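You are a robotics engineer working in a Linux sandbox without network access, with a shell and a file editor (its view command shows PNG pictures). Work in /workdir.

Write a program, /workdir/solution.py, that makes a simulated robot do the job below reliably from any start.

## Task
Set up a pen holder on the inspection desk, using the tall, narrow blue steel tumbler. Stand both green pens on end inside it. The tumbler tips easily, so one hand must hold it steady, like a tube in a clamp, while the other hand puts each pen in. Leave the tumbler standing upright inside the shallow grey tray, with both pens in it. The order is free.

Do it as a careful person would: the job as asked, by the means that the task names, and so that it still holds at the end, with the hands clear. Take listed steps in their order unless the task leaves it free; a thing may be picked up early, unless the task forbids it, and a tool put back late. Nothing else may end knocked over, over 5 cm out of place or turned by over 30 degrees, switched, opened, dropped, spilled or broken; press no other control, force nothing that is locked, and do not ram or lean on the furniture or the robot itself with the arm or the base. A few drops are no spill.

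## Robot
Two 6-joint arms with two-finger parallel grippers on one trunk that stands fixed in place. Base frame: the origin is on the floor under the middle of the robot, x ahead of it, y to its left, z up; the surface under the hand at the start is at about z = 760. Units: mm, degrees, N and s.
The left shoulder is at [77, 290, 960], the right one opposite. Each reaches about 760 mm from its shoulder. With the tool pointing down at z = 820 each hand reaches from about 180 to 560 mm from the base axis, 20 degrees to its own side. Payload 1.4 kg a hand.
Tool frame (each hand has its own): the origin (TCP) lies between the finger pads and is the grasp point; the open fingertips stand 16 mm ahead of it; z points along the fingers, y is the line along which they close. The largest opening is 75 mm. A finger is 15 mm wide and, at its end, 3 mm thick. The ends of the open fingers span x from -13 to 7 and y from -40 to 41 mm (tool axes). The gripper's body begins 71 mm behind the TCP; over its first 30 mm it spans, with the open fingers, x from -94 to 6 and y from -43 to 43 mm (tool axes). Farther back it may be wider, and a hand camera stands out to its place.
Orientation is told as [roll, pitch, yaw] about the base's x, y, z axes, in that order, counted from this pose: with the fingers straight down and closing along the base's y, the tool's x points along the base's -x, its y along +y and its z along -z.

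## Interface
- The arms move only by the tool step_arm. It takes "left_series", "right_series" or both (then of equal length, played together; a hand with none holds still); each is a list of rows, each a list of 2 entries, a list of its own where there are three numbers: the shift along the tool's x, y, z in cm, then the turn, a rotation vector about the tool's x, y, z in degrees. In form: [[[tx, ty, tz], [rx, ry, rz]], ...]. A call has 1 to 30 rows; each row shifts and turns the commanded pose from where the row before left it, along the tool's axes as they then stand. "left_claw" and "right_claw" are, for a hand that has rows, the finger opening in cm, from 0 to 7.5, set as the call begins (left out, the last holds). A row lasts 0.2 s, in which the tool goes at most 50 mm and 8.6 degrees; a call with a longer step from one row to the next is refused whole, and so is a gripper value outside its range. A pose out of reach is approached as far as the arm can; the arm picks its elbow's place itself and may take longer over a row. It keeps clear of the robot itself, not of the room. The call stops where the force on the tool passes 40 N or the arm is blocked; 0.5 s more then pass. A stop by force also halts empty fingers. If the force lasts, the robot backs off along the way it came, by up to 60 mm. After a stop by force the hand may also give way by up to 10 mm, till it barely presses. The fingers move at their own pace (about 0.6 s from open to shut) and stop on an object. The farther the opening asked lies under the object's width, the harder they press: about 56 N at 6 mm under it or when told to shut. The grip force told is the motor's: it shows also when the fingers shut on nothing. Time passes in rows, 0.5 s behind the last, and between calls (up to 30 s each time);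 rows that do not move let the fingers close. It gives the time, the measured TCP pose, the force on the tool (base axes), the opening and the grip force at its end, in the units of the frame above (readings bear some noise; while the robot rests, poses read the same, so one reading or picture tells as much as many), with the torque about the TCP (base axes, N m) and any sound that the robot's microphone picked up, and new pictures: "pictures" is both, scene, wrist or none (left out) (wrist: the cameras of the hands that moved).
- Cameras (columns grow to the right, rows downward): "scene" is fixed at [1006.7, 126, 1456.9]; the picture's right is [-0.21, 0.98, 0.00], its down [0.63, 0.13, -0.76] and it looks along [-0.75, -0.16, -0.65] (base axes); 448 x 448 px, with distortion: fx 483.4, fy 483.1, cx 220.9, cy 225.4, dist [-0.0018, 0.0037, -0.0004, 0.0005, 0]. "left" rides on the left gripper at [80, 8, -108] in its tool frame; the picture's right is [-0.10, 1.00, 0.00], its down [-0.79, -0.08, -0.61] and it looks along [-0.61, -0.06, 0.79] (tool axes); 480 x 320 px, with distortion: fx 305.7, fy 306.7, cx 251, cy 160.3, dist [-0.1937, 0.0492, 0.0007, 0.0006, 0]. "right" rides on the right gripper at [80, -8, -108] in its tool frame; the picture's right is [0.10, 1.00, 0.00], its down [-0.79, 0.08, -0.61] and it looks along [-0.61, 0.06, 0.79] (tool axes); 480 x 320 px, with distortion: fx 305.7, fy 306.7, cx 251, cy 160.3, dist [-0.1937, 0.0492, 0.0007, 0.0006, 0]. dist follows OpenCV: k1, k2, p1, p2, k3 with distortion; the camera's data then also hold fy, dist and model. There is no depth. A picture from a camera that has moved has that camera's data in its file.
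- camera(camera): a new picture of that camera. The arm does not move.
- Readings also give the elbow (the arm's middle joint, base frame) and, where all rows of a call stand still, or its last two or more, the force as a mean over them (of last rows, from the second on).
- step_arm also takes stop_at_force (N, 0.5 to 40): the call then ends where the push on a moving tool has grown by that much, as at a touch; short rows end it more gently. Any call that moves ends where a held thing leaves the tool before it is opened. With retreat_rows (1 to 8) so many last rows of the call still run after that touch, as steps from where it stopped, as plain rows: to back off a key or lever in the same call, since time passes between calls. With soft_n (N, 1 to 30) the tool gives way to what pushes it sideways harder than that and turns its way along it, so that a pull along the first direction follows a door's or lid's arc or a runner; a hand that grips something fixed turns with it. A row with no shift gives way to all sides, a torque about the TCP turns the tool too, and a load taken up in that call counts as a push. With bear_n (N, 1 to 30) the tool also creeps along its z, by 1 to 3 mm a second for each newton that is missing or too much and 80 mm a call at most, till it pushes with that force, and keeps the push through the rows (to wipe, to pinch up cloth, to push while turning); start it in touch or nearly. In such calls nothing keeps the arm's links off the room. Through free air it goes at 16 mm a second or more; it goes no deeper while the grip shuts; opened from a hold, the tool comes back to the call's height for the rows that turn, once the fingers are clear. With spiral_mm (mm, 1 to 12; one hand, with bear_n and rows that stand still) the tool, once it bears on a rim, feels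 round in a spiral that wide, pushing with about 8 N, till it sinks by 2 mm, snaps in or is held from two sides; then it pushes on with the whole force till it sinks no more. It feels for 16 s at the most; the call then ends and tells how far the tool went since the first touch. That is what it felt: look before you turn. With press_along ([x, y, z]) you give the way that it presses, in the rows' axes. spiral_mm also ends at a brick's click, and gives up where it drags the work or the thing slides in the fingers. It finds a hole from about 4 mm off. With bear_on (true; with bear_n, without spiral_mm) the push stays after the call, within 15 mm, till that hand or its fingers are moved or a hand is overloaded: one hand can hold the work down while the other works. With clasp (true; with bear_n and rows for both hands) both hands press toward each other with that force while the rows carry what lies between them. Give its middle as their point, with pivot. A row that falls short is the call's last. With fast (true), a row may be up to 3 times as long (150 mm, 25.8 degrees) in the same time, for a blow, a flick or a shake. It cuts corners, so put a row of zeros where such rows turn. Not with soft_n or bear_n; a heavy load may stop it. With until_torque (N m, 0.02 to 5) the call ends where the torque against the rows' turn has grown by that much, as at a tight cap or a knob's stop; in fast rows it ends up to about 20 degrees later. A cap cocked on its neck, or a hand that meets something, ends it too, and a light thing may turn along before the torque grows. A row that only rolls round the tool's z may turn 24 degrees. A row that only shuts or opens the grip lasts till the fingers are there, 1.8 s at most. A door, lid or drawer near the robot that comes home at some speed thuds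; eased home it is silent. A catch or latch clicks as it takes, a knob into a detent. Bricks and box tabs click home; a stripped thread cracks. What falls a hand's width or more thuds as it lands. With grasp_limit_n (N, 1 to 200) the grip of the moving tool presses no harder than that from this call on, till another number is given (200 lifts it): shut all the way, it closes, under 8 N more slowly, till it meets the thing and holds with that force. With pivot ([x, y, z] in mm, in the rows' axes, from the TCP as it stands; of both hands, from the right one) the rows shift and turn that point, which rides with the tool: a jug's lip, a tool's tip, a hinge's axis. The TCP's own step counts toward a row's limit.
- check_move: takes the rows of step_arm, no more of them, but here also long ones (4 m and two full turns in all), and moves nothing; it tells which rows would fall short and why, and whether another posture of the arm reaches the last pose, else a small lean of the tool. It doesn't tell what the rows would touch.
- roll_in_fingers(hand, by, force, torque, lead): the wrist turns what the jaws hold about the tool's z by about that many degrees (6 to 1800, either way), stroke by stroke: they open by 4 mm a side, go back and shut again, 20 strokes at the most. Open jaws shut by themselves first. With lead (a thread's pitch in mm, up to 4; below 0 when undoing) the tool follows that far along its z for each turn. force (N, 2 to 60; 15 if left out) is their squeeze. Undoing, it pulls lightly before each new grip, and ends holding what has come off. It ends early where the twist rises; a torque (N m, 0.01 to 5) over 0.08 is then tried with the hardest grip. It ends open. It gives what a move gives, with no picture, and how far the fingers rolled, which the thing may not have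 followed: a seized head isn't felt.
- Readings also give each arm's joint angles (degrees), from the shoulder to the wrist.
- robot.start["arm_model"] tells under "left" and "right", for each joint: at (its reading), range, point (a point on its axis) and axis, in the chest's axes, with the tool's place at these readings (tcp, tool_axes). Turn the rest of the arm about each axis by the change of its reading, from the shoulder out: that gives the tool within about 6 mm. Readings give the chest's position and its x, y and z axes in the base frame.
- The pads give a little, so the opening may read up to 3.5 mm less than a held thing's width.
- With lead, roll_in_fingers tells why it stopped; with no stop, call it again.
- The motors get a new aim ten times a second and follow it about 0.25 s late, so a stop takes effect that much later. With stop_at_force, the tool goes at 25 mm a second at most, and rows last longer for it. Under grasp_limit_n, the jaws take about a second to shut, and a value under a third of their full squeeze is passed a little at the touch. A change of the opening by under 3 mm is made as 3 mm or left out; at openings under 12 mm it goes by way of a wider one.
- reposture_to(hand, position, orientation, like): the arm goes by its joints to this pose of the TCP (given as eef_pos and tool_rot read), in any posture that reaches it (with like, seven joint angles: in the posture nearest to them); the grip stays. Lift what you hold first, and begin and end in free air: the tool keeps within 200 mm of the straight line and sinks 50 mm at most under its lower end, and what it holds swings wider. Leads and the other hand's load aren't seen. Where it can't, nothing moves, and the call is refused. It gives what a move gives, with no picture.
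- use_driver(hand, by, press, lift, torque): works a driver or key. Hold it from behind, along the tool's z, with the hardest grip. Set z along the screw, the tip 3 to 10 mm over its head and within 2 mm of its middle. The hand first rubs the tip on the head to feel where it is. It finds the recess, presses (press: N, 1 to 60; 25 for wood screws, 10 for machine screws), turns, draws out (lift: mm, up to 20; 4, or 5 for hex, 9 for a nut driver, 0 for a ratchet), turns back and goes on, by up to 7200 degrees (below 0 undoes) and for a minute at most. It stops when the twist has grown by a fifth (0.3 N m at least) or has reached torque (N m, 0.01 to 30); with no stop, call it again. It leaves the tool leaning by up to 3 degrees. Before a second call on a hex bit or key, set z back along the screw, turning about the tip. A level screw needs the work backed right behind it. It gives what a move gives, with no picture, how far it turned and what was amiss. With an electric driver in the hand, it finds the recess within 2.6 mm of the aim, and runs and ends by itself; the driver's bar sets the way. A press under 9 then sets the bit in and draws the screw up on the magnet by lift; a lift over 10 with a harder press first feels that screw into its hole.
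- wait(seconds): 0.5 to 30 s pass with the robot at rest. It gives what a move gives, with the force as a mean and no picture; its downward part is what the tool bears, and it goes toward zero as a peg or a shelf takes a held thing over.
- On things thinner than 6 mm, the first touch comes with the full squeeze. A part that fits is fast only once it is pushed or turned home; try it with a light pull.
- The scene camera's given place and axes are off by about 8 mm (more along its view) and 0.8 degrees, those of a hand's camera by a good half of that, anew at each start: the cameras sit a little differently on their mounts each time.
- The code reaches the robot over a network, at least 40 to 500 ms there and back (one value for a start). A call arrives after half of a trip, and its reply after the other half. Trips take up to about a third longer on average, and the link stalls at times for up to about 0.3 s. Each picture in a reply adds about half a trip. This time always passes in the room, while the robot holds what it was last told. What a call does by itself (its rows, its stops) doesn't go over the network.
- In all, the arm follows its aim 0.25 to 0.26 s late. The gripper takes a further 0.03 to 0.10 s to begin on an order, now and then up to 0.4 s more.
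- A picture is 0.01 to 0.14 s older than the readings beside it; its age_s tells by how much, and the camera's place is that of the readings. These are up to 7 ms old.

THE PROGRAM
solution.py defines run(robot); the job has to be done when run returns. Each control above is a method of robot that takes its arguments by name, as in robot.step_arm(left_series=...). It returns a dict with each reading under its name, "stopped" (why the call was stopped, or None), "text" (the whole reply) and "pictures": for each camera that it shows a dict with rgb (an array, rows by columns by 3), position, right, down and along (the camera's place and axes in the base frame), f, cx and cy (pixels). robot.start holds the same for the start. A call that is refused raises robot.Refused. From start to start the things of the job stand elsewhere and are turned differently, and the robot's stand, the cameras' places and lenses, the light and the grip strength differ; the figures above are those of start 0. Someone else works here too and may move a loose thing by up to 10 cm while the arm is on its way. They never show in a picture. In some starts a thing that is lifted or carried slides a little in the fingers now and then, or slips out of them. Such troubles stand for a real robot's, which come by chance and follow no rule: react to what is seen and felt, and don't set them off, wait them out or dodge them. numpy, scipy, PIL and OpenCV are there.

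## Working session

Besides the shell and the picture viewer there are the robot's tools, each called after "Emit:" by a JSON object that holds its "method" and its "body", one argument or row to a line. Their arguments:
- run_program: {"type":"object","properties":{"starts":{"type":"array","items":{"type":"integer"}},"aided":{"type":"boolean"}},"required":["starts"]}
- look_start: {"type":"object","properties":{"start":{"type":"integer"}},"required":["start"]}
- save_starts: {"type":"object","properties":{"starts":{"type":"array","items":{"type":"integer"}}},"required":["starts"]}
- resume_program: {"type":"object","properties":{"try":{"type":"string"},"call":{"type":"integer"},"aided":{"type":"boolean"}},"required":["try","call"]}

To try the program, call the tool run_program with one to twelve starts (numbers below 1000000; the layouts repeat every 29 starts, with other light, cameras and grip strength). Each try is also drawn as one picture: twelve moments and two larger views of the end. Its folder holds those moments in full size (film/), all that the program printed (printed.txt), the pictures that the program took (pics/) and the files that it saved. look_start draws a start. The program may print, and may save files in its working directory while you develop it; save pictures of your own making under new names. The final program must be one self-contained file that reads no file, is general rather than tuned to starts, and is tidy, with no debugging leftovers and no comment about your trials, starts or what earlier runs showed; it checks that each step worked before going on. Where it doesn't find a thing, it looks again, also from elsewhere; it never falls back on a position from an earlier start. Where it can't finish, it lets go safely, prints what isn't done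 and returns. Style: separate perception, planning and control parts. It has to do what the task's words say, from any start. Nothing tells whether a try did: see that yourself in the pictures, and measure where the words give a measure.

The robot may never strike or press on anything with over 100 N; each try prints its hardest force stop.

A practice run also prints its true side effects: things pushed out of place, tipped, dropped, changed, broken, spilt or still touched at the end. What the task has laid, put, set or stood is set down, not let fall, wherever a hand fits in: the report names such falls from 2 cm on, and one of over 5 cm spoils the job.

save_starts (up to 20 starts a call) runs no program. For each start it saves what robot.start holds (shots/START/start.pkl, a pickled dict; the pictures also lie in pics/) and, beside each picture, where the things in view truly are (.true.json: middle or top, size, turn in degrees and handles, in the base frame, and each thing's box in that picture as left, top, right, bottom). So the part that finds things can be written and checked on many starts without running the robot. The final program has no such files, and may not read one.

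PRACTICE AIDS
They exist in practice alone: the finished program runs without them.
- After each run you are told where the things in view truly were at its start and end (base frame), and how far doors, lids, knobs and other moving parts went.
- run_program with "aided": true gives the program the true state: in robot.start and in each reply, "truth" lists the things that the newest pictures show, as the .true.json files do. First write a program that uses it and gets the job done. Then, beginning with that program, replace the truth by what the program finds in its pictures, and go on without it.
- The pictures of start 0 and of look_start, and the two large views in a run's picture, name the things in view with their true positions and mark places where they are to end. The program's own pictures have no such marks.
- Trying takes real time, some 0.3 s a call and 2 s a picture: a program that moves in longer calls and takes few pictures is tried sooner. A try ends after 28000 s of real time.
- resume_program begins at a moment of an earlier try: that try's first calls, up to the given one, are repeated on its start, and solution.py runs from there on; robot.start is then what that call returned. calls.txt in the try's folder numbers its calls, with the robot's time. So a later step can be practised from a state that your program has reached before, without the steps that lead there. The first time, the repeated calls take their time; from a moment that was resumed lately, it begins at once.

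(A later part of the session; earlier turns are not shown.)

View /workdir/pics/m1.png

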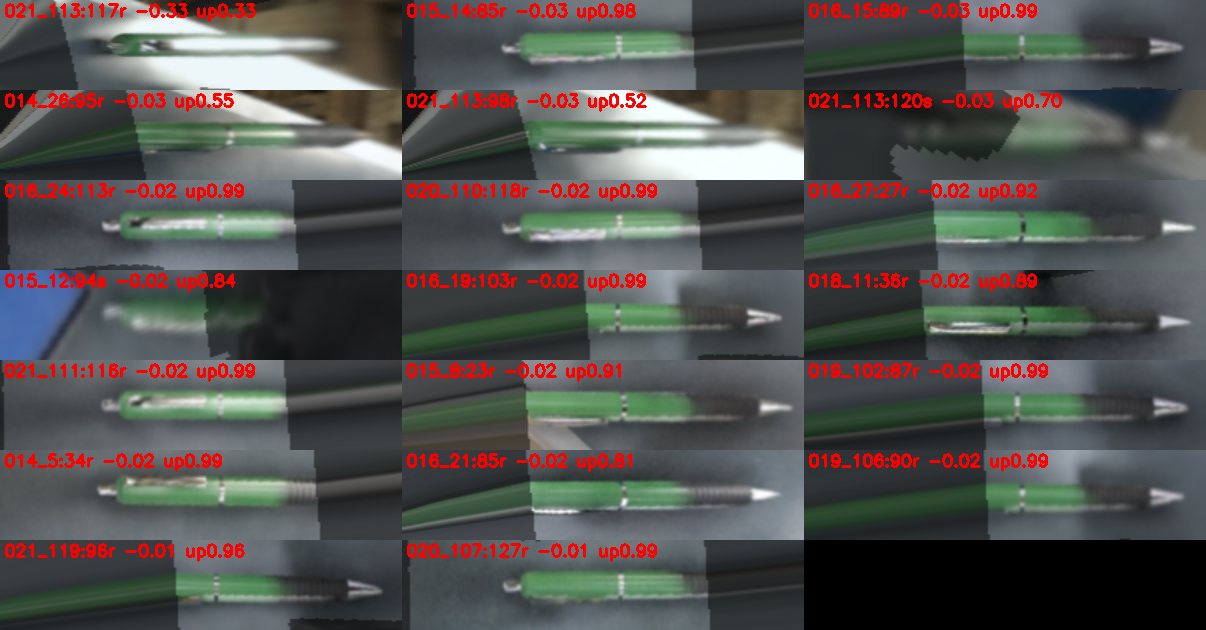

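```bash
cd /workdir && wc -l src/*.py && cat src/e_task.py
```

```text
  172 src/a_geometry.py
  624 src/b_perception.py
  429 src/c_planning.py
  284 src/d_control.py
  499 src/e_task.py
 2008 total
# ======================================================================================
# The job
# ======================================================================================

def require(outcome, trouble):
    if not outcome:
        raise Setback(trouble)
    return outcome


class Job:
    """The steps of the job. Each checks its own outcome and raises Setback where it failed."""

    LOOKOUTS = (("left", 250), ("left", 0), ("right", -200), ("right", 50), ("right", -400), ("right", 250))
    MOST_STEPS, MOST_SETBACKS = 60, 16

    def __init__(self, robot):
        self.body = Body(robot)
        self.eyes, self.belief = Eyes(self.body), self.body.belief
        self.loose = list(PENS)
        self.lost_over_mouth = set()
        self.failed_azimuths = []
        self.way_in = []
        self.relaid = None
        self.clamped = False
        self.footing = None
        self.band = Band(np.inf, -np.inf, np.inf)
        for source in ("scene",) + HANDS:
            self.survey(source, robot.start["pictures"][source])

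    # ---- Looking

    def lying(self):
        return [name for name in self.loose if name not in self.belief.carriers]

    def held_pen(self):
        return next((name for name in self.loose if name in self.belief.carriers), None)

    def unknown(self, names):
        return [name for name in names if not self.belief.knows(name)]

    def survey(self, source, data=None):
        """Look for all things in one picture; gives the names of those seen. Once both pens are taken to be
        in the tumbler, any pen that is seen on the desk is loose again."""
        eyes, seen = self.eyes, []
        view = eyes.view(source, data)
        look = eyes.track_held if "tumbler" in self.belief.carriers else eyes.track if self.clamped else eyes.find
        if look(view, "tumbler"):
            seen.append("tumbler")
        view = eyes.past(view, "tumbler")
        if eyes.find(view, "tray"):
            seen.append("tray")
        pens = eyes.find_pens(view, self.lying() if self.loose else PENS)
        self.loose = self.loose or pens
        return seen + pens

    def search(self, names):
        """Look from one place after another until all these things have been seen afresh."""
        missing = set(names) - set(self.survey("scene"))
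        first = "right" if missing & set(PENS) else "left"
        for hand, y in sorted(self.LOOKOUTS, key=lambda lookout: lookout[0] != first):
            if missing and not (hand == "left" and self.clamped):
                if hand == "left" or not self.clamped:
                    self.park(HANDS[hand == "left"])
                room = self.room()
                target = np.array([np.clip((room.band.front + room.band.back) / 2, 350, 550), y, DESK])
                plan = plan_view(room, hand, target, WIDE, (40, 55, 70))
                if plan is not None:
                    self.go(hand, plan.joints[0], WIDE)
                    missing -= set(self.survey(hand) + self.survey("scene"))
        return not missing

    def room(self):
        belief = self.belief
        tumbler = None if "tumbler" in belief.carriers else belief.pose("tumbler")
        pens = {name: belief.pose(name) for name in self.lying() if belief.knows(name)}
        self.band = widened(self.band, tumbler, belief.pose("tray"), pens.values())
        postures = {hand: Posture(belief.joints(hand), self.body.opening(hand)) for hand in HANDS}
        return Room(self.body.arms, {hand: belief.error(hand) for hand in HANDS}, postures, tumbler,
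                    belief.pose("tray"), pens, self.band if np.isfinite(self.band.back) else Band(250, 650, -400))

    # ---- Getting about

    def go(self, hand, joints, opening, load=None):
        """Move through free air to a posture; with a load the grip stays as it is."""
        path = self.room().route(hand, joints, opening, load)
        require(path is not None, f"there is no clear way for the {hand} arm")
        self.body.follow(hand, path[1:], opening=opening if load is None else None)

    def park(self, hand):
        if np.abs(self.belief.joints(hand) - PARKED).max() > 10:
            self.go(hand, PARKED, PEN_OPENING)

    def rise(self, hand, mm):
        self.body.slide(hand, shift(z=mm) @ self.body.tool(hand))

    def holds_tumbler(self):
        return 2 * Tumbler.MOUTH < self.body.opening("left") < WIDE - 4

    def holds_pen(self):
        return abs(self.body.opening("right") - 2 * Pen.RADIUS) < 5

    # ---- The tumbler

    def clamp(self):
        """Close the left hand round the standing tumbler."""
        body, belief, eyes = self.body, self.belief, self.eyes
        self.park("right")
        plan = require(plan_clamp(self.room()), "the left hand cannot get round the tumbler")
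        middle = position(belief.pose("tumbler")) + [0, 0, 100]
        lookout = plan_view(self.room(), "left", middle, WIDE, (30, 40, 50), plan.choice[0] + np.arange(-30, 31, 10))
        if lookout is not None:
            self.go("left", lookout.joints[0], WIDE)
            require("tumbler" in self.survey("left"), "the left hand does not see the tumbler")
            plan = require(plan_clamp(self.room()), "the left hand cannot get round the tumbler")
        self.go("left", plan.joints[0], WIDE)

        def target(standoff):
            return standing(position(belief.pose("tumbler")), plan.choice[0]) @ side_grasp(standoff)

        for standoff, tolerance in zip(STANDOFFS, (15, 5, 2.5)):
            for _ in range(3):
                body.settle("left", target(standoff), tolerance / 2)
                belief.loosen("tumbler", (2, 2, 0, 0, 0, 0))
                require(eyes.find(eyes.view("left"), "tumbler"), "the tumbler is out of sight")
                offset = norm(position(target(standoff)) - position(body.tool("left")))
                require(offset < 20 + tolerance, "the tumbler has been moved")
                if offset < tolerance:
                    break
        require(body.settle("left", target(0), tries=2, pace=8) < 8, "the left hand is held up")
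        require(not eyes.misses(eyes.view("left"), "tumbler"), "the tumbler is not between the fingers")
        body.grip("left", 0, 6, grasp_limit_n=12)
        require(abs(body.opening("left") - CLAMPED) < 4, "the left hand missed the tumbler")
        body.grip("left", 0, 2, grasp_limit_n=200)
        belief.loosen("tumbler", (2, 2, 0, 0.7, 0.7, 0))
        self.clamped, self.footing = True, self.held_pose()

    def held_pose(self):
        """The clamped tumbler's pose, upright and turned with the hand."""
        return standing(position(self.belief.pose("tumbler")), heading(self.body.tool("left"), Z))

    def take_up_tumbler(self):
        """From here on the tumbler goes with the left hand and may shift in it, until it has been stood anew."""
        if "tumbler" not in self.belief.carriers:
            self.belief.put("tumbler", self.held_pose(), (2, 2, 2, 1, 1, 1), "left")

    def bring(self, pose):
        """Move the carried tumbler slowly to a pose."""
        self.body.settle("left", pose @ inv(self.belief.grip("tumbler")), 4, 3, pace=5)
        require(self.holds_tumbler(), "the tumbler has slipped from the fingers")

    def has_slid(self):
        grasp = inv(self.belief.grip("tumbler"))
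        return grasp[Z, 3] > CLAMP_HEIGHT + 12 or self.body.opening("left") < CLAMPED - 4

    def carry(self, goal):
        """Carry the tumbler leg by leg, watching how it sits in the fingers, and stand it at goal()."""
        belief, planned = self.belief, goal()
        self.take_up_tumbler()
        for _ in range(30):
            require(norm(position(goal()) - position(planned)) < 30, "the tray has been moved")
            room, pose = self.room(), belief.pose("tumbler")
            print("      carried", position(pose), round(lean(pose), 1), "grasp", position(inv(belief.grip("tumbler"))))  #dbg
            leg = next_leg(room, pose, goal())
            if leg is None:
                self.stand(goal())
                return
            if self.has_slid() and room.desk_gap(position(pose)[None])[0] > Tumbler.RADIUS + 8:
                self.stand(standing([*position(pose)[:2], DESK], heading(pose)))
                self.unclamp()
                raise Setback("the tumbler slid in the fingers and was set down")
            self.bring(leg)
            self.survey("scene")
        raise Setback("the tumbler does not get to its place")

    def stand(self, pose):
        """Lower the carried tumbler until it stands."""
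        body, belief = self.body, self.belief
        self.bring(shift(z=10) @ pose)
        self.survey("scene")
        if lean(belief.pose("tumbler")) > 3:
            self.bring(shift(z=10) @ pose)
        height = body.touch_down("left", (pose @ inv(belief.grip("tumbler")))[Z, 3], leeway=55)
        require(pose[Z, 3] + height < DESK + Tray.HEIGHT - 13, "the tumbler came down on something")
        x, y, _ = position(belief.pose("tumbler"))
        belief.put("tumbler", shift(x, y, pose[Z, 3]), (5, 5, 0.5, 1, 1, 0.1))
        self.footing = self.held_pose()

    def unclamp(self):
        """Open the left hand and draw it back from the tumbler."""
        self.body.grip("left", WIDE)
        self.clamped = False
        tool = self.body.tool("left")
        away = turn(Z, heading(tool, Z)) @ [-70, 0, 10, 0]
        self.body.slide("left", shift(*away[:3]) @ tool, pace=8)

    def deliver(self):
        """Stand the filled tumbler in the tray and let go."""
        belief = self.belief
        self.park("right")
        self.search(["tray"])
        if not belief.knows("tray"):
            self.unclamp()
            require(self.search(["tray"]), "the tray was not found")
            return
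        require(not self.loose, "a pen lies beside the tumbler")
        self.park("right")
        if "tumbler" in belief.carriers or not in_tray(belief.pose("tray"), belief.pose("tumbler")):
            plan = require(plan_delivery(self.room(), self.held_pose()), "the tray is out of reach")
            along, azimuth = plan.choice
            self.carry(lambda: standing(position(belief.pose("tray") @ shift(along, 0, Tray.FLOOR)), azimuth))
        self.unclamp()
        self.park("left")

    def delivered(self):
        self.search(["tumbler", "tray"])
        tray, tumbler = self.belief.pose("tray"), self.belief.pose("tumbler")
        return not self.loose and tray is not None and tumbler is not None and in_tray(tray, tumbler)

    # ---- The pens

    def pick(self, name, plan, lift):
        """Close the right hand on a lying pen and lift it."""
        body, belief, eyes = self.body, self.belief, self.eyes
        grasp = plan.choice[0]
        self.lost_over_mouth.discard(name)
        self.go("right", plan.joints[0], PEN_OPENING)

        def look(height):
            """How far the hand is to the side of its place over the pen."""
            belief.loosen(name, (2, 2, 0, 0, 0, 1.5))
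            if name not in eyes.find_pens(eyes.past(eyes.view("right"), "tumbler"), self.lying()):
                belief.forget(name)
                raise Setback("the pen is not where it was")
            offset = difference(inv(belief.pose(name)) @ body.tool("right"), shift(z=height) @ grasp)
            print("      offset", height, offset)  #dbg
            require(norm(offset[:2]) < 30 and norm(offset[3:]) < 15, "the pen has been moved")
            return norm(offset[:2])

        for height, tolerance in ((PEN_HOVER, 12), (20, 5)):
            for _ in range(3):
                body.settle("right", shift(z=height) @ belief.pose(name) @ grasp, tolerance / 2, 3)
                if look(height) < tolerance:
                    break
        propped = abs(grasp[Z, Y]) * (PEN_OPENING / 2 - Pen.RADIUS)
        down = shift(z=propped) @ belief.pose(name) @ grasp
        body.settle("right", shift(z=9) @ down, 1.5, 3)
        require(body.touch_down("right", down[Z, 3]) < 14, "the fingers came down on something")
        require(look(0) < 8, "the fingers came down beside their place")
        if propped > 2:
            body.grip("right", 2 * Pen.RADIUS + 5)
            body.touch_down("right", down[Z, 3] - propped)
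        along = position(inv(belief.pose(name)) @ body.tool("right"))[X] - grasp[X, 3]
        body.press_down("right", 2, 7, opening=0, grasp_limit_n=22)
        require(self.holds_pen(), "the fingers missed the pen")
        body.grip("right", 0, 2, grasp_limit_n=PEN_GRIP)
        belief.put(name, body.tool("right") @ inv(shift(along) @ grasp), Pen.GRASPED, "right")
        self.rise("right", lift)
        require(self.holds_pen(), "the pen has slipped from the fingers")

    def lay_down(self, name, place):
        """Move the held pen just over the desk to a place, and let go of it there."""
        body, belief = self.body, self.belief
        tool = inv(belief.grip(name))
        way = between(belief.pose(name), shift(z=PEN_LIFT) @ place, np.linspace(0.05, 1, 20)) @ tool
        body.follow("right", body.arms["right"].joints(way), 18)
        body.settle("right", shift(z=10) @ place @ tool, 3, 2)
        body.touch_down("right", (place @ tool)[Z, 3], 2)
        pen = belief.pose(name)
        belief.put(name, shift(*position(pen)[:2], DESK + Pen.REST) @ turn(Z, heading(pen)), (8, 8, 0.5, 0.1, 0.1, 6))
        body.grip("right", PEN_OPENING)
        self.rise("right", PEN_HOVER + 10)

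    def put_back(self, name):
        """Lay the held pen down the way it was taken up; the desk straightens it if it has swung."""
        grip = self.belief.anchors[name]
        self.belief.put(name, self.body.tool("right") @ grip, Pen.GRASPED, "right")
        plan = require(plan_put_back(self.room(), grip), "there is no place to lay the pen down")
        self.go("right", plan.joints[0], 2 * Pen.RADIUS, load_spheres(Pen, grip))
        self.lay_down(name, plan.choice[0])

    def fetch(self):
        """Take up a pen for the tumbler, or else move a pen or the tumbler so that this can be done."""
        self.survey("scene")
        room = self.room()
        require(room.pens, "the pen is not where it was")
        kind, name, plan = plan_fetch(room, self.held_pose(), self.relaid)
        print("  fetch", kind, name, plan.score if name else plan, {n: (position(p), round(heading(p))) for n, p in room.pens.items()})  #dbg
        require(kind, "no pen is within reach")
        if kind == "move":
            self.park("right")
            self.footing = plan
            self.carry(lambda: plan)
        elif kind == "pick":
            self.pick(name, plan, PEN_HOVER)
        else:
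            if kind == "make way":
                self.unclamp()
                self.park("left")
            self.pick(name, plan, PEN_LIFT)
            self.lay_down(name, plan.choice[1])
            self.relaid = name

    def check_pen(self, name):
        """See where the tumbler is and how the held pen sits in the fingers; gives whether the tumbler was seen.
        The hand's own camera lies in the plane in which the pen sags, so it cannot tell how far it has."""
        eyes = self.eyes
        require(self.holds_pen(), "the pen has slipped from the fingers")
        own, scene = eyes.view("right"), eyes.view("scene")
        seen = [eyes.track(eyes.past(view, name), "tumbler") for view in (own, scene)]
        eyes.track(eyes.past(own, "tumbler"), name)
        eyes.track_held(eyes.past(scene, "tumbler"), name)
        P = self.belief.pose(name)  #dbg
        print("      in hand", "scene", difference(self.belief.grip(name), inv(pen_grasp())), position(P @ shift(20.5)), P[:3, 0] * 100)  #dbg
        return any(seen)

    def check_inside(self, name):
        """See where the tumbler's mouth is, and that the held pen has gone into it."""
        require(self.holds_pen(), "the pen has slipped from the fingers")
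        view = self.eyes.view("right")
        self.eyes.track(self.eyes.past(view, name), "tumbler")
        require(not self.eyes.sees_outside(view, name), "the pen is outside the tumbler")

    def back_out(self):
        """Draw the right hand out of the tumbler by the way it went in."""
        arm, height = self.body.arms["right"], self.body.tool("right")[Z, 3]
        way = [joints for joints in reversed(self.way_in) if arm.tool(joints)[Z, 3] > height + 5]
        if way:
            self.body.follow("right", way, 18)
        self.way_in = []

    def insert(self, name):
        """Lower the held pen into the clamped tumbler as far as the fingers go, and let go of it."""
        body, belief, eyes = self.body, self.belief, self.eyes
        plan = plan_insertion(self.room(), belief.grip(name), self.failed_azimuths)
        if plan is None or not sits_well(belief.grip(name), belief.anchors[name]):
            self.put_back(name)
            return

        def stages():
            return insertion(belief.pose("tumbler"), belief.grip(name), plan.choice[0])

        def lower(pose, mm, pace):
            self.way_in.append(belief.joints("right"))
            require(body.lower("right", pose, mm, pace), "the pen does not go in")

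        self.failed_azimuths.append(plan.choice[0])
        self.go("right", plan.joints[0], 2 * Pen.RADIUS, load_spheres(Pen, belief.grip(name)))
        seen = self.check_pen(name)
        require(sits_well(belief.grip(name), belief.anchors[name]), "the pen has shifted in the fingers")
        body.slide("right", stages().raised, 20)
        for _ in range(3):
            body.settle("right", stages().over, 3, 3)
            seen |= self.check_pen(name)
            if norm(position(stages().over) - position(body.tool("right"))) < 6:
                break
        require(self.holds_tumbler(), "the left hand has lost the tumbler")
        require(seen or eyes.track(eyes.view("left"), "tumbler"), "the tumbler is not seen standing in the left hand")
        require(sits_well(belief.grip(name), belief.anchors[name]), "the pen has shifted in the fingers")
        lower(stages().entering, 12, 10)
        self.check_pen(name)
        require(in_mouth(belief.pose("tumbler"), belief.pose(name)), "the pen has missed the mouth")
        lower(stages().entered, 3, 12)
        self.check_inside(name)
        lower(stages().aligned, 1.5, 8)
        self.check_inside(name)
        lower(shift(z=20) @ stages().home, 1.5, 8)
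        lower(stages().home, 2, 6)
        print("      home", difference(stages().home, body.tool("right")))  #dbg
        require(self.holds_pen(), "the pen has slipped from the fingers")
        body.grip("right", PEN_RELEASE)
        if body.heard_thud():
            self.lost_over_mouth.add(name)
            belief.forget(name)
            raise Setback("the pen was heard to fall")
        self.back_out()
        require(not eyes.track(eyes.view("right"), name), "the pen has not left the fingers")
        self.loose.remove(name)
        self.failed_azimuths.clear()
        belief.forget(name)

    def seek_pen(self, name):
        """Search the desk for a pen. One that was lost over the mouth and lies nowhere is taken to be inside."""
        if not self.search([name]):
            require(name in self.lost_over_mouth, "a pen was not found")
            self.loose.remove(name)

    # ---- The whole job

    def advance(self):
        """Do the next step; True once the job is done."""
        self.back_out()
        if self.loose and "tumbler" in self.belief.carriers:
            self.carry(lambda: self.footing)
        elif self.held_pen() and self.clamped:
            self.insert(self.held_pen())
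        elif self.held_pen():
            self.put_back(self.held_pen())
        elif self.unknown(["tumbler"]):
            require(self.search(["tumbler"]), "the tumbler was not found standing")
        elif self.loose and self.unknown(self.loose) == self.loose:
            self.seek_pen(self.loose[0])
        elif self.clamped and self.loose:
            self.fetch()
        elif self.clamped:
            self.deliver()
        elif self.loose or not self.delivered():
            require(self.belief.knows("tumbler"), "the tumbler is not where it was")
            self.clamp()
        else:
            for hand in HANDS:
                self.park(hand)
            return True
        return False

    def recover(self):
        """After a setback: note what the hands still hold, get them clear, and look again."""
        body, belief = self.body, self.belief
        with suppress(Setback):
            body.grip("right", None, 2)
        name = self.held_pen()
        at_tumbler = name and self.clamped and over_mouth(belief.pose("tumbler"), belief.pose(name))
        if name and not self.holds_pen():
            if at_tumbler and in_mouth(belief.pose("tumbler"), belief.pose(name)):
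                self.loose.remove(name)
            elif at_tumbler:
                self.lost_over_mouth.add(name)
            belief.forget(name)
        if self.clamped and not self.holds_tumbler():
            self.clamped = False
            belief.put("tumbler", shift(*position(belief.pose("tumbler"))[:2], DESK), (15, 15, 4, 0.1, 0.1, 0.1))
        load = load_spheres(Pen, belief.grip(self.held_pen())) if self.held_pen() else None
        with suppress(Setback):
            if load is None and body.opening("right") < PEN_RELEASE - 2:
                body.grip("right", PEN_RELEASE)
            self.back_out()
            self.rise("right", self.room().headroom("right", load))
        with suppress(Setback):
            if body.opening("left") < 2 * Tumbler.MOUTH - 20:
                body.grip("left", 2 * Tumbler.MOUTH - 18)
                self.rise("left", 50)
            elif not self.clamped and self.room().clearance("left", belief.joints("left"), WIDE) < 15:
                self.unclamp()
        if "tumbler" not in self.survey("scene") and at_tumbler and self.clamped:
            self.take_up_tumbler()
            self.survey("scene")

    def work(self):
        """Go on from step to step; whether the job got done."""
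        setbacks = 0
        with suppress(Setback):
            if self.unknown(SHAPES):
                self.search(self.unknown(SHAPES))
        for _ in range(self.MOST_STEPS):
            try:
                if self.advance():
                    return True
            except Setback as trouble:
                print(f"Setback: {trouble}.")
                self.recover()
                setbacks += 1
                if setbacks == self.MOST_SETBACKS:
                    break
        return False

    def let_go(self):
        """Set down whatever the hands hold and get them clear."""
        with suppress(Setback):
            self.back_out()
        if self.held_pen():
            with suppress(Setback):
                self.put_back(self.held_pen())
        if "tumbler" in self.belief.carriers:
            with suppress(Setback):
                self.carry(lambda: self.footing)
        with suppress(Setback):
            self.park("right")
        with suppress(Setback):
            if self.clamped:
                self.unclamp()
            self.park("left")

    def left_undone(self):
        tray, tumbler = self.belief.pose("tray"), self.belief.pose("tumbler")
        undone = [f"{name} is not in the tumbler" for name in self.loose]
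        if tray is None or tumbler is None or not in_tray(tray, tumbler):
            undone.append("the tumbler does not stand in the tray")
        return undone or ["the end state could not be confirmed"]


def run(robot):
    job = Job(robot)
    if not job.work():
        job.let_go()
        print(f"Not done: {'; '.join(job.left_undone())}.")
    elif job.lost_over_mouth:
        print("Not sure: the tumbler stands in the tray, but a pen was lost at its mouth and may not be inside.")
    else:
        print("Done: both pens stand in the tumbler, and the tumbler stands in the tray.")
```

```bash
cd /workdir && cat src/d_control.py
```

```text
# ======================================================================================
# Control
# ======================================================================================

class Setback(Exception):
    """A step did not work out."""


class Body:
    """Moves the arms and keeps the latest readings. Poses given and returned are true poses: the readings
    corrected by the believed joint errors."""

    def __init__(self, robot):
        self.robot = robot
        self.arms = {hand: Arm(hand, robot.start["chest position"]) for hand in HANDS}
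        self.belief = Belief(self.arms)
        self.take_in(robot.start)
        self.aims = {hand: self.read_pose(hand) for hand in HANDS}

    def take_in(self, reading):
        self.reading = reading
        for hand in HANDS:
            joints = self.arms[hand].joints(self.read_pose(hand))
            told = np.delete(reading[hand + "_joint angles"], 2)
            self.belief.read_joints[hand] = joints if np.abs(joints - told).max() < 2 else told

    def read_pose(self, hand):
        pose = shift(*self.reading[hand + "_eef_pos"])
        pose[:3, :3] = Rotation.from_euler("xyz", self.reading[hand + "_tool_rot"], degrees=True).as_matrix()
        return pose @ turn(Y, 180)

    def tool(self, hand):
        return self.belief.tool(hand)

    def opening(self, hand):
        return self.reading[hand + "_grip_width"]

    def heard_thud(self):
        return "thud" in str(self.reading.get("heard"))

    def step(self, hand, aims, opening=None, **options):
        """Play aims for the readings as rows."""
        if opening is not None:
            options[hand + "_claw"] = opening / 10
        before, aims = self.belief.read_joints[hand], np.array(aims)
        steps = difference(inv(np.r_[[self.aims[hand]], aims[:-1]]) @ aims, np.eye(4))
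        options[hand + "_series"] = [[(step[:3] / 10).tolist(), step[3:].tolist()] for step in steps]
        try:
            self.take_in(self.robot.step_arm(**options))
        except self.robot.Refused as refusal:
            raise Setback(f"a move was refused: {refusal}") from None
        cut_short = self.reading["stopped"] or any("out of reach" in key for key in self.reading)
        self.aims[hand] = self.read_pose(hand) if cut_short or "bear_n" in options else aims[-1]
        moved = np.sqrt(min(1, 0.03 + np.abs(self.belief.read_joints[hand] - before).max() / 60))
        self.belief.loosen_joints(hand, 2.5 * moved, 0.7 * moved)
        if self.reading["stopped"]:
            raise Setback(self.reading["stopped"])

    def follow(self, hand, path, pace=30.0, **options):
        """Move along true joint angles, easing in and out, at up to pace mm a row."""
        arm = self.arms[hand]
        path = np.r_[[self.belief.joints(hand)], path] - self.belief.error(hand)
        poses = arm.tool(path)
        steps = difference(poses[1:], poses[:-1])
        lengths = np.maximum(norm(steps[:, :3], axis=1) / pace, norm(steps[:, 3:], axis=1) / min(6, pace / 3))
        ends = np.r_[0, np.cumsum(lengths + 1e-6)]
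        speeds = np.ones(int(ends[-1]) + 2)
        speeds[[0, -1]] = 0.5
        marks = np.cumsum(speeds) / speeds.sum() * ends[-1]
        lead = difference(self.aims[hand], poses[0])
        aims = [nudge(pose, lead) for pose in arm.tool(np.stack([np.interp(marks, ends, q) for q in path.T], -1))]
        aims.append(aims[-1])
        for first in range(0, len(aims), 30):
            self.step(hand, aims[first:first + 30], **options)
        if norm(position(self.read_pose(hand)) - position(poses[-1])) > 35:
            raise Setback(f"the {hand} hand did not arrive")

    def slide(self, hand, target, pace=15.0, **options):
        """Move the tool straight to a pose."""
        path = self.arms[hand].joints(between(self.tool(hand), target, np.linspace(0.1, 1, 10)))
        if np.isnan(path).any():
            raise Setback(f"the {hand} hand cannot reach")
        self.follow(hand, path, pace, **options)

    def settle(self, hand, target, mm=2.0, tries=4, **options):
        """Move straight to a pose and work the soft joints closer to it; gives the distance left."""
        for attempt in range(tries + 1):
            error = difference(target, self.tool(hand))
            print("      settle", error)  #dbg
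            if attempt == tries or (norm(error[:3]) < mm and norm(error[3:]) < 0.7 * mm):
                return norm(error[:3])
            self.slide(hand, nudge(self.tool(hand), error * (1 if attempt < 2 else 0.7)), **options)

    def grip(self, hand, opening, rows=4, **options):
        self.step(hand, [self.aims[hand]] * rows, opening, **options)

    def press_down(self, hand, force, rows, **options):
        down = -self.tool(hand)[Z, :3]
        self.step(hand, [self.aims[hand]] * rows, bear_n=force, press_along=down.tolist(), **options)

    def touch_down(self, hand, height, force=3, leeway=20):
        """Sink until the hand or its load meets something, which is expected with the TCP at this height and
        no more than leeway under it; gives how much higher it was."""
        before = self.tool(hand)[Z, 3]
        while before > height - leeway:
            self.press_down(hand, force, 7)
            now = self.tool(hand)[Z, 3]
            if before - now < 4:
                print("      touched", now - height)  #dbg
                return now - height
            before = now
        raise Setback(f"the {hand} hand came down on nothing")

    def lower(self, hand, target, mm, pace):
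        """Settle on a pose further down, but do not push on against what holds the hand up; whether it got there."""
        for _ in range(3):
            left = self.settle(hand, target, mm, 1, pace=pace)
            if self.tool(hand)[Z, 3] > target[Z, 3] + 12 and self.reading[hand + "_wrist_force"][Z] > 4:
                return False
            if left < mm:
                break
        return left < mm + 10


View = namedtuple("View", "picture camera")


class Eyes:
    """Takes pictures and keeps the belief up to date with what they show."""

    def __init__(self, body):
        self.body, self.belief = body, body.belief
        self.mounts, self.pointing = {}, {}
        for hand in HANDS:
            picture = Picture(body.robot.start["pictures"][hand])
            told = inv(body.read_pose(hand)) @ picture.pose
            self.mounts[hand] = calibrate_mount(picture, told, body.opening(hand))
            print("  mount", hand, difference(self.mounts[hand], told))  #dbg

    def view(self, source, data=None):
        """A picture, and a function that gives its camera's true pose for a state of the belief."""
        body, belief = self.body, self.belief
        picture = Picture(data or body.robot.camera(camera=source)["pictures"][source])
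        if source == "scene":
            def camera(state=None):
                return nudge(picture.pose, belief.error("scene", state))
        else:
            picture.hide_own_hand(inv(self.mounts[source]), body.opening(source))

            def camera(state=None):
                return belief.tool(source, state) @ self.mounts[source]
        for hand in HANDS:
            if hand != source:
                centres, radii = body.arms[hand].spheres(belief.joints(hand), body.opening(hand))
                picture.hide_spheres(transform(inv(camera()), centres), radii)
                picture.hide_fingers(inv(camera()) @ belief.tool(hand), body.opening(hand), 10)
        return View(picture, camera)

    def fuse(self, view, name, match, gate=25):
        """Take in a match, turned by its shape's symmetry to agree with the believed pose."""
        angle = heading(inv(view.camera() @ match.pose) @ self.belief.pose(name))
        spin = turn(Z, angle if match.shape is Tumbler else 180 * round(angle / 180))
        match = match._replace(pose=match.pose @ spin, points=transform(inv(spin), match.points))
        return self.belief.fuse(name, *view, match, gate)

    def resting_pose(self, view, match):
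        """Where a matched thing is, given that it rests on the desk or in the tray."""
        seen = view.camera() @ match.pose
        height, tray = DESK + match.shape.REST, self.belief.pose("tray")
        sight = position(seen) - position(view.camera())

        def at(level):
            x, y, _ = position(seen) + sight * np.clip((level - seen[Z, 3]) / sight[Z], -0.2, 0.2)
            return shift(x, y, level) @ turn(Z, heading(seen))

        raised = at(height + Tray.FLOOR)
        return raised if match.shape is Tumbler and tray is not None and in_tray(tray, raised) else at(height)

    def adopt(self, view, name, match):
        """Begin anew on a thing that rests where a match shows it."""
        return match.shape.is_whole(match) and self.belief.adopt(name, self.resting_pose(view, match), *view, match)

    def track(self, view, name):
        """Confirm a thing near where it is believed to be."""
        matches = best_matches(view.picture, SHAPES[name], view.camera(), [self.belief.pose(name)])
        return bool(matches) and self.fuse(view, name, matches[0])

    def track_held(self, view, name):
        """Confirm a carried thing, which may have crept or slipped in the fingers."""
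        shape = SHAPES[name]
        guesses = self.belief.pose(name) @ shape.SLIDES
        for match in best_matches(view.picture, shape, view.camera(), guesses, favour=1.4)[:1]:
            for motions, gate in ((shape.CREEP, 13), (shape.SLIP, 25)):
                self.belief.loosen_grip(name, motions)
                if self.fuse(view, name, match, gate):
                    return True
        return False

    def find(self, view, name):
        """Look for the tumbler or the tray: first where it is believed to be, then all over the desk."""
        known, shape = self.belief.knows(name), SHAPES[name]
        if known and self.track(view, name):
            return True
        for match in best_matches(view.picture, shape, view.camera(), shape.guesses(view.picture, view.camera())):
            if known and self.fuse(view, name, match):
                return True
            if (not known or self.may_replace(view, name, match)) and self.adopt(view, name, match):
                return True
        if known and self.misses(view, name):
            self.belief.forget(name)
        return False

    def may_replace(self, view, name, match):
        """Whether a match can be the thing after all: it is near the believed place, or that place is in view."""
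        believed = self.belief.pose(name)
        pose = inv(view.camera()) @ believed
        shown = view.picture.shows(transform(pose, match.shape.outline(position(inv(pose)))[0]))
        return norm(position(self.resting_pose(view, match)) - position(believed)) < 150 or shown.mean() > 0.7

    def misses(self, view, name):
        """Whether a picture plainly shows that a thing is not where it is believed to be."""
        pose = inv(view.camera()) @ self.belief.pose(name)
        gone = SHAPES[name].is_gone(view.picture, pose)
        print("      gone?", name, gone, round(self.belief.doubt(name, view.camera), 1))  #dbg
        return gone and (name in self.belief.carriers or self.belief.doubt(name, view.camera) < SHAPES[name].RADIUS + 4)

    def sees_outside(self, view, name):
        """Whether a held pen shows in a picture where the tumbler's wall would hide it if it were inside."""
        pen = self.belief.pose(name)
        under_rim = position(inv(self.belief.pose("tumbler")) @ pen)[Z] - Tumbler.HEIGHT + np.linspace(12, 36, 8)
        green = Pen.greenness(view.picture, inv(view.camera()) @ pen, under_rim)
        print("      outside?", green.round(1))  #dbg
        return np.sum(green > 0.08) > 0.6 * len(green)

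    def past(self, view, name):
        """The view without what lies behind the tumbler or a pen."""
        picture = copy(view.picture)
        picture.free_depth = picture.free_depth.copy()
        if self.belief.knows(name):
            pose = inv(view.camera()) @ self.belief.pose(name)
            points = transform(pose, SHAPES[name].outline(position(inv(pose)))[0])
            if len(points) and points[:, Z].min() > 20:
                picture.hide(points, points[:, Z].mean())
        return view._replace(picture=picture)

    def find_pens(self, view, names):
        """Match the pens that lie on the desk in a picture to these names; gives the names that were seen."""
        picture, belief, seen, strangers = view.picture, self.belief, [], []

        def nearest_unseen(match):
            place = position(self.resting_pose(view, match))
            return min(((norm(position(belief.pose(name)) - place), name)
                        for name in names if name not in seen and belief.knows(name)), default=(np.inf, None))

        guesses = Pen.guesses(picture, view.camera()) + [belief.pose(name) for name in names if belief.knows(name)]
        for match in sorted(best_matches(picture, Pen, view.camera(), guesses), key=lambda one: nearest_unseen(one)[0]):
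            distance, name = nearest_unseen(match)
            if distance < 200 and self.fuse(view, name, match):
                seen.append(name)
            else:
                strangers.append(match)
        missed = [name for name in names if name not in seen and belief.knows(name) and self.misses(view, name)]
        for match in strangers:
            distance, name = nearest_unseen(match)
            vacant = [other for other in names if other not in seen and (other in missed or not belief.knows(other))]
            if distance > 30 and vacant and name not in vacant:
                distance, name = 0, vacant[0]
            if (distance < 130 or name in vacant) and self.adopt(view, name, match):
                seen.append(name)
                self.pointing[name] = 0
        for name in missed:
            if name not in seen:
                belief.forget(name)
        for name in seen:
            self.note_pointing(view, name)
        return seen

    def note_pointing(self, view, name):
        """Add up the evidence for which way a pen points, and turn it round if that is the likelier way."""
        evidence = self.pointing[name] + Pen.pointing(view.picture, inv(view.camera()) @ self.belief.pose(name))
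        print("      pointing", name, round(self.pointing[name], 2), round(evidence, 2))  #dbg
        if evidence < 0:
            self.belief.anchors[name] = self.belief.anchors[name] @ turn(Z, 180)
        self.pointing[name] = min(abs(evidence), 0.5)
```

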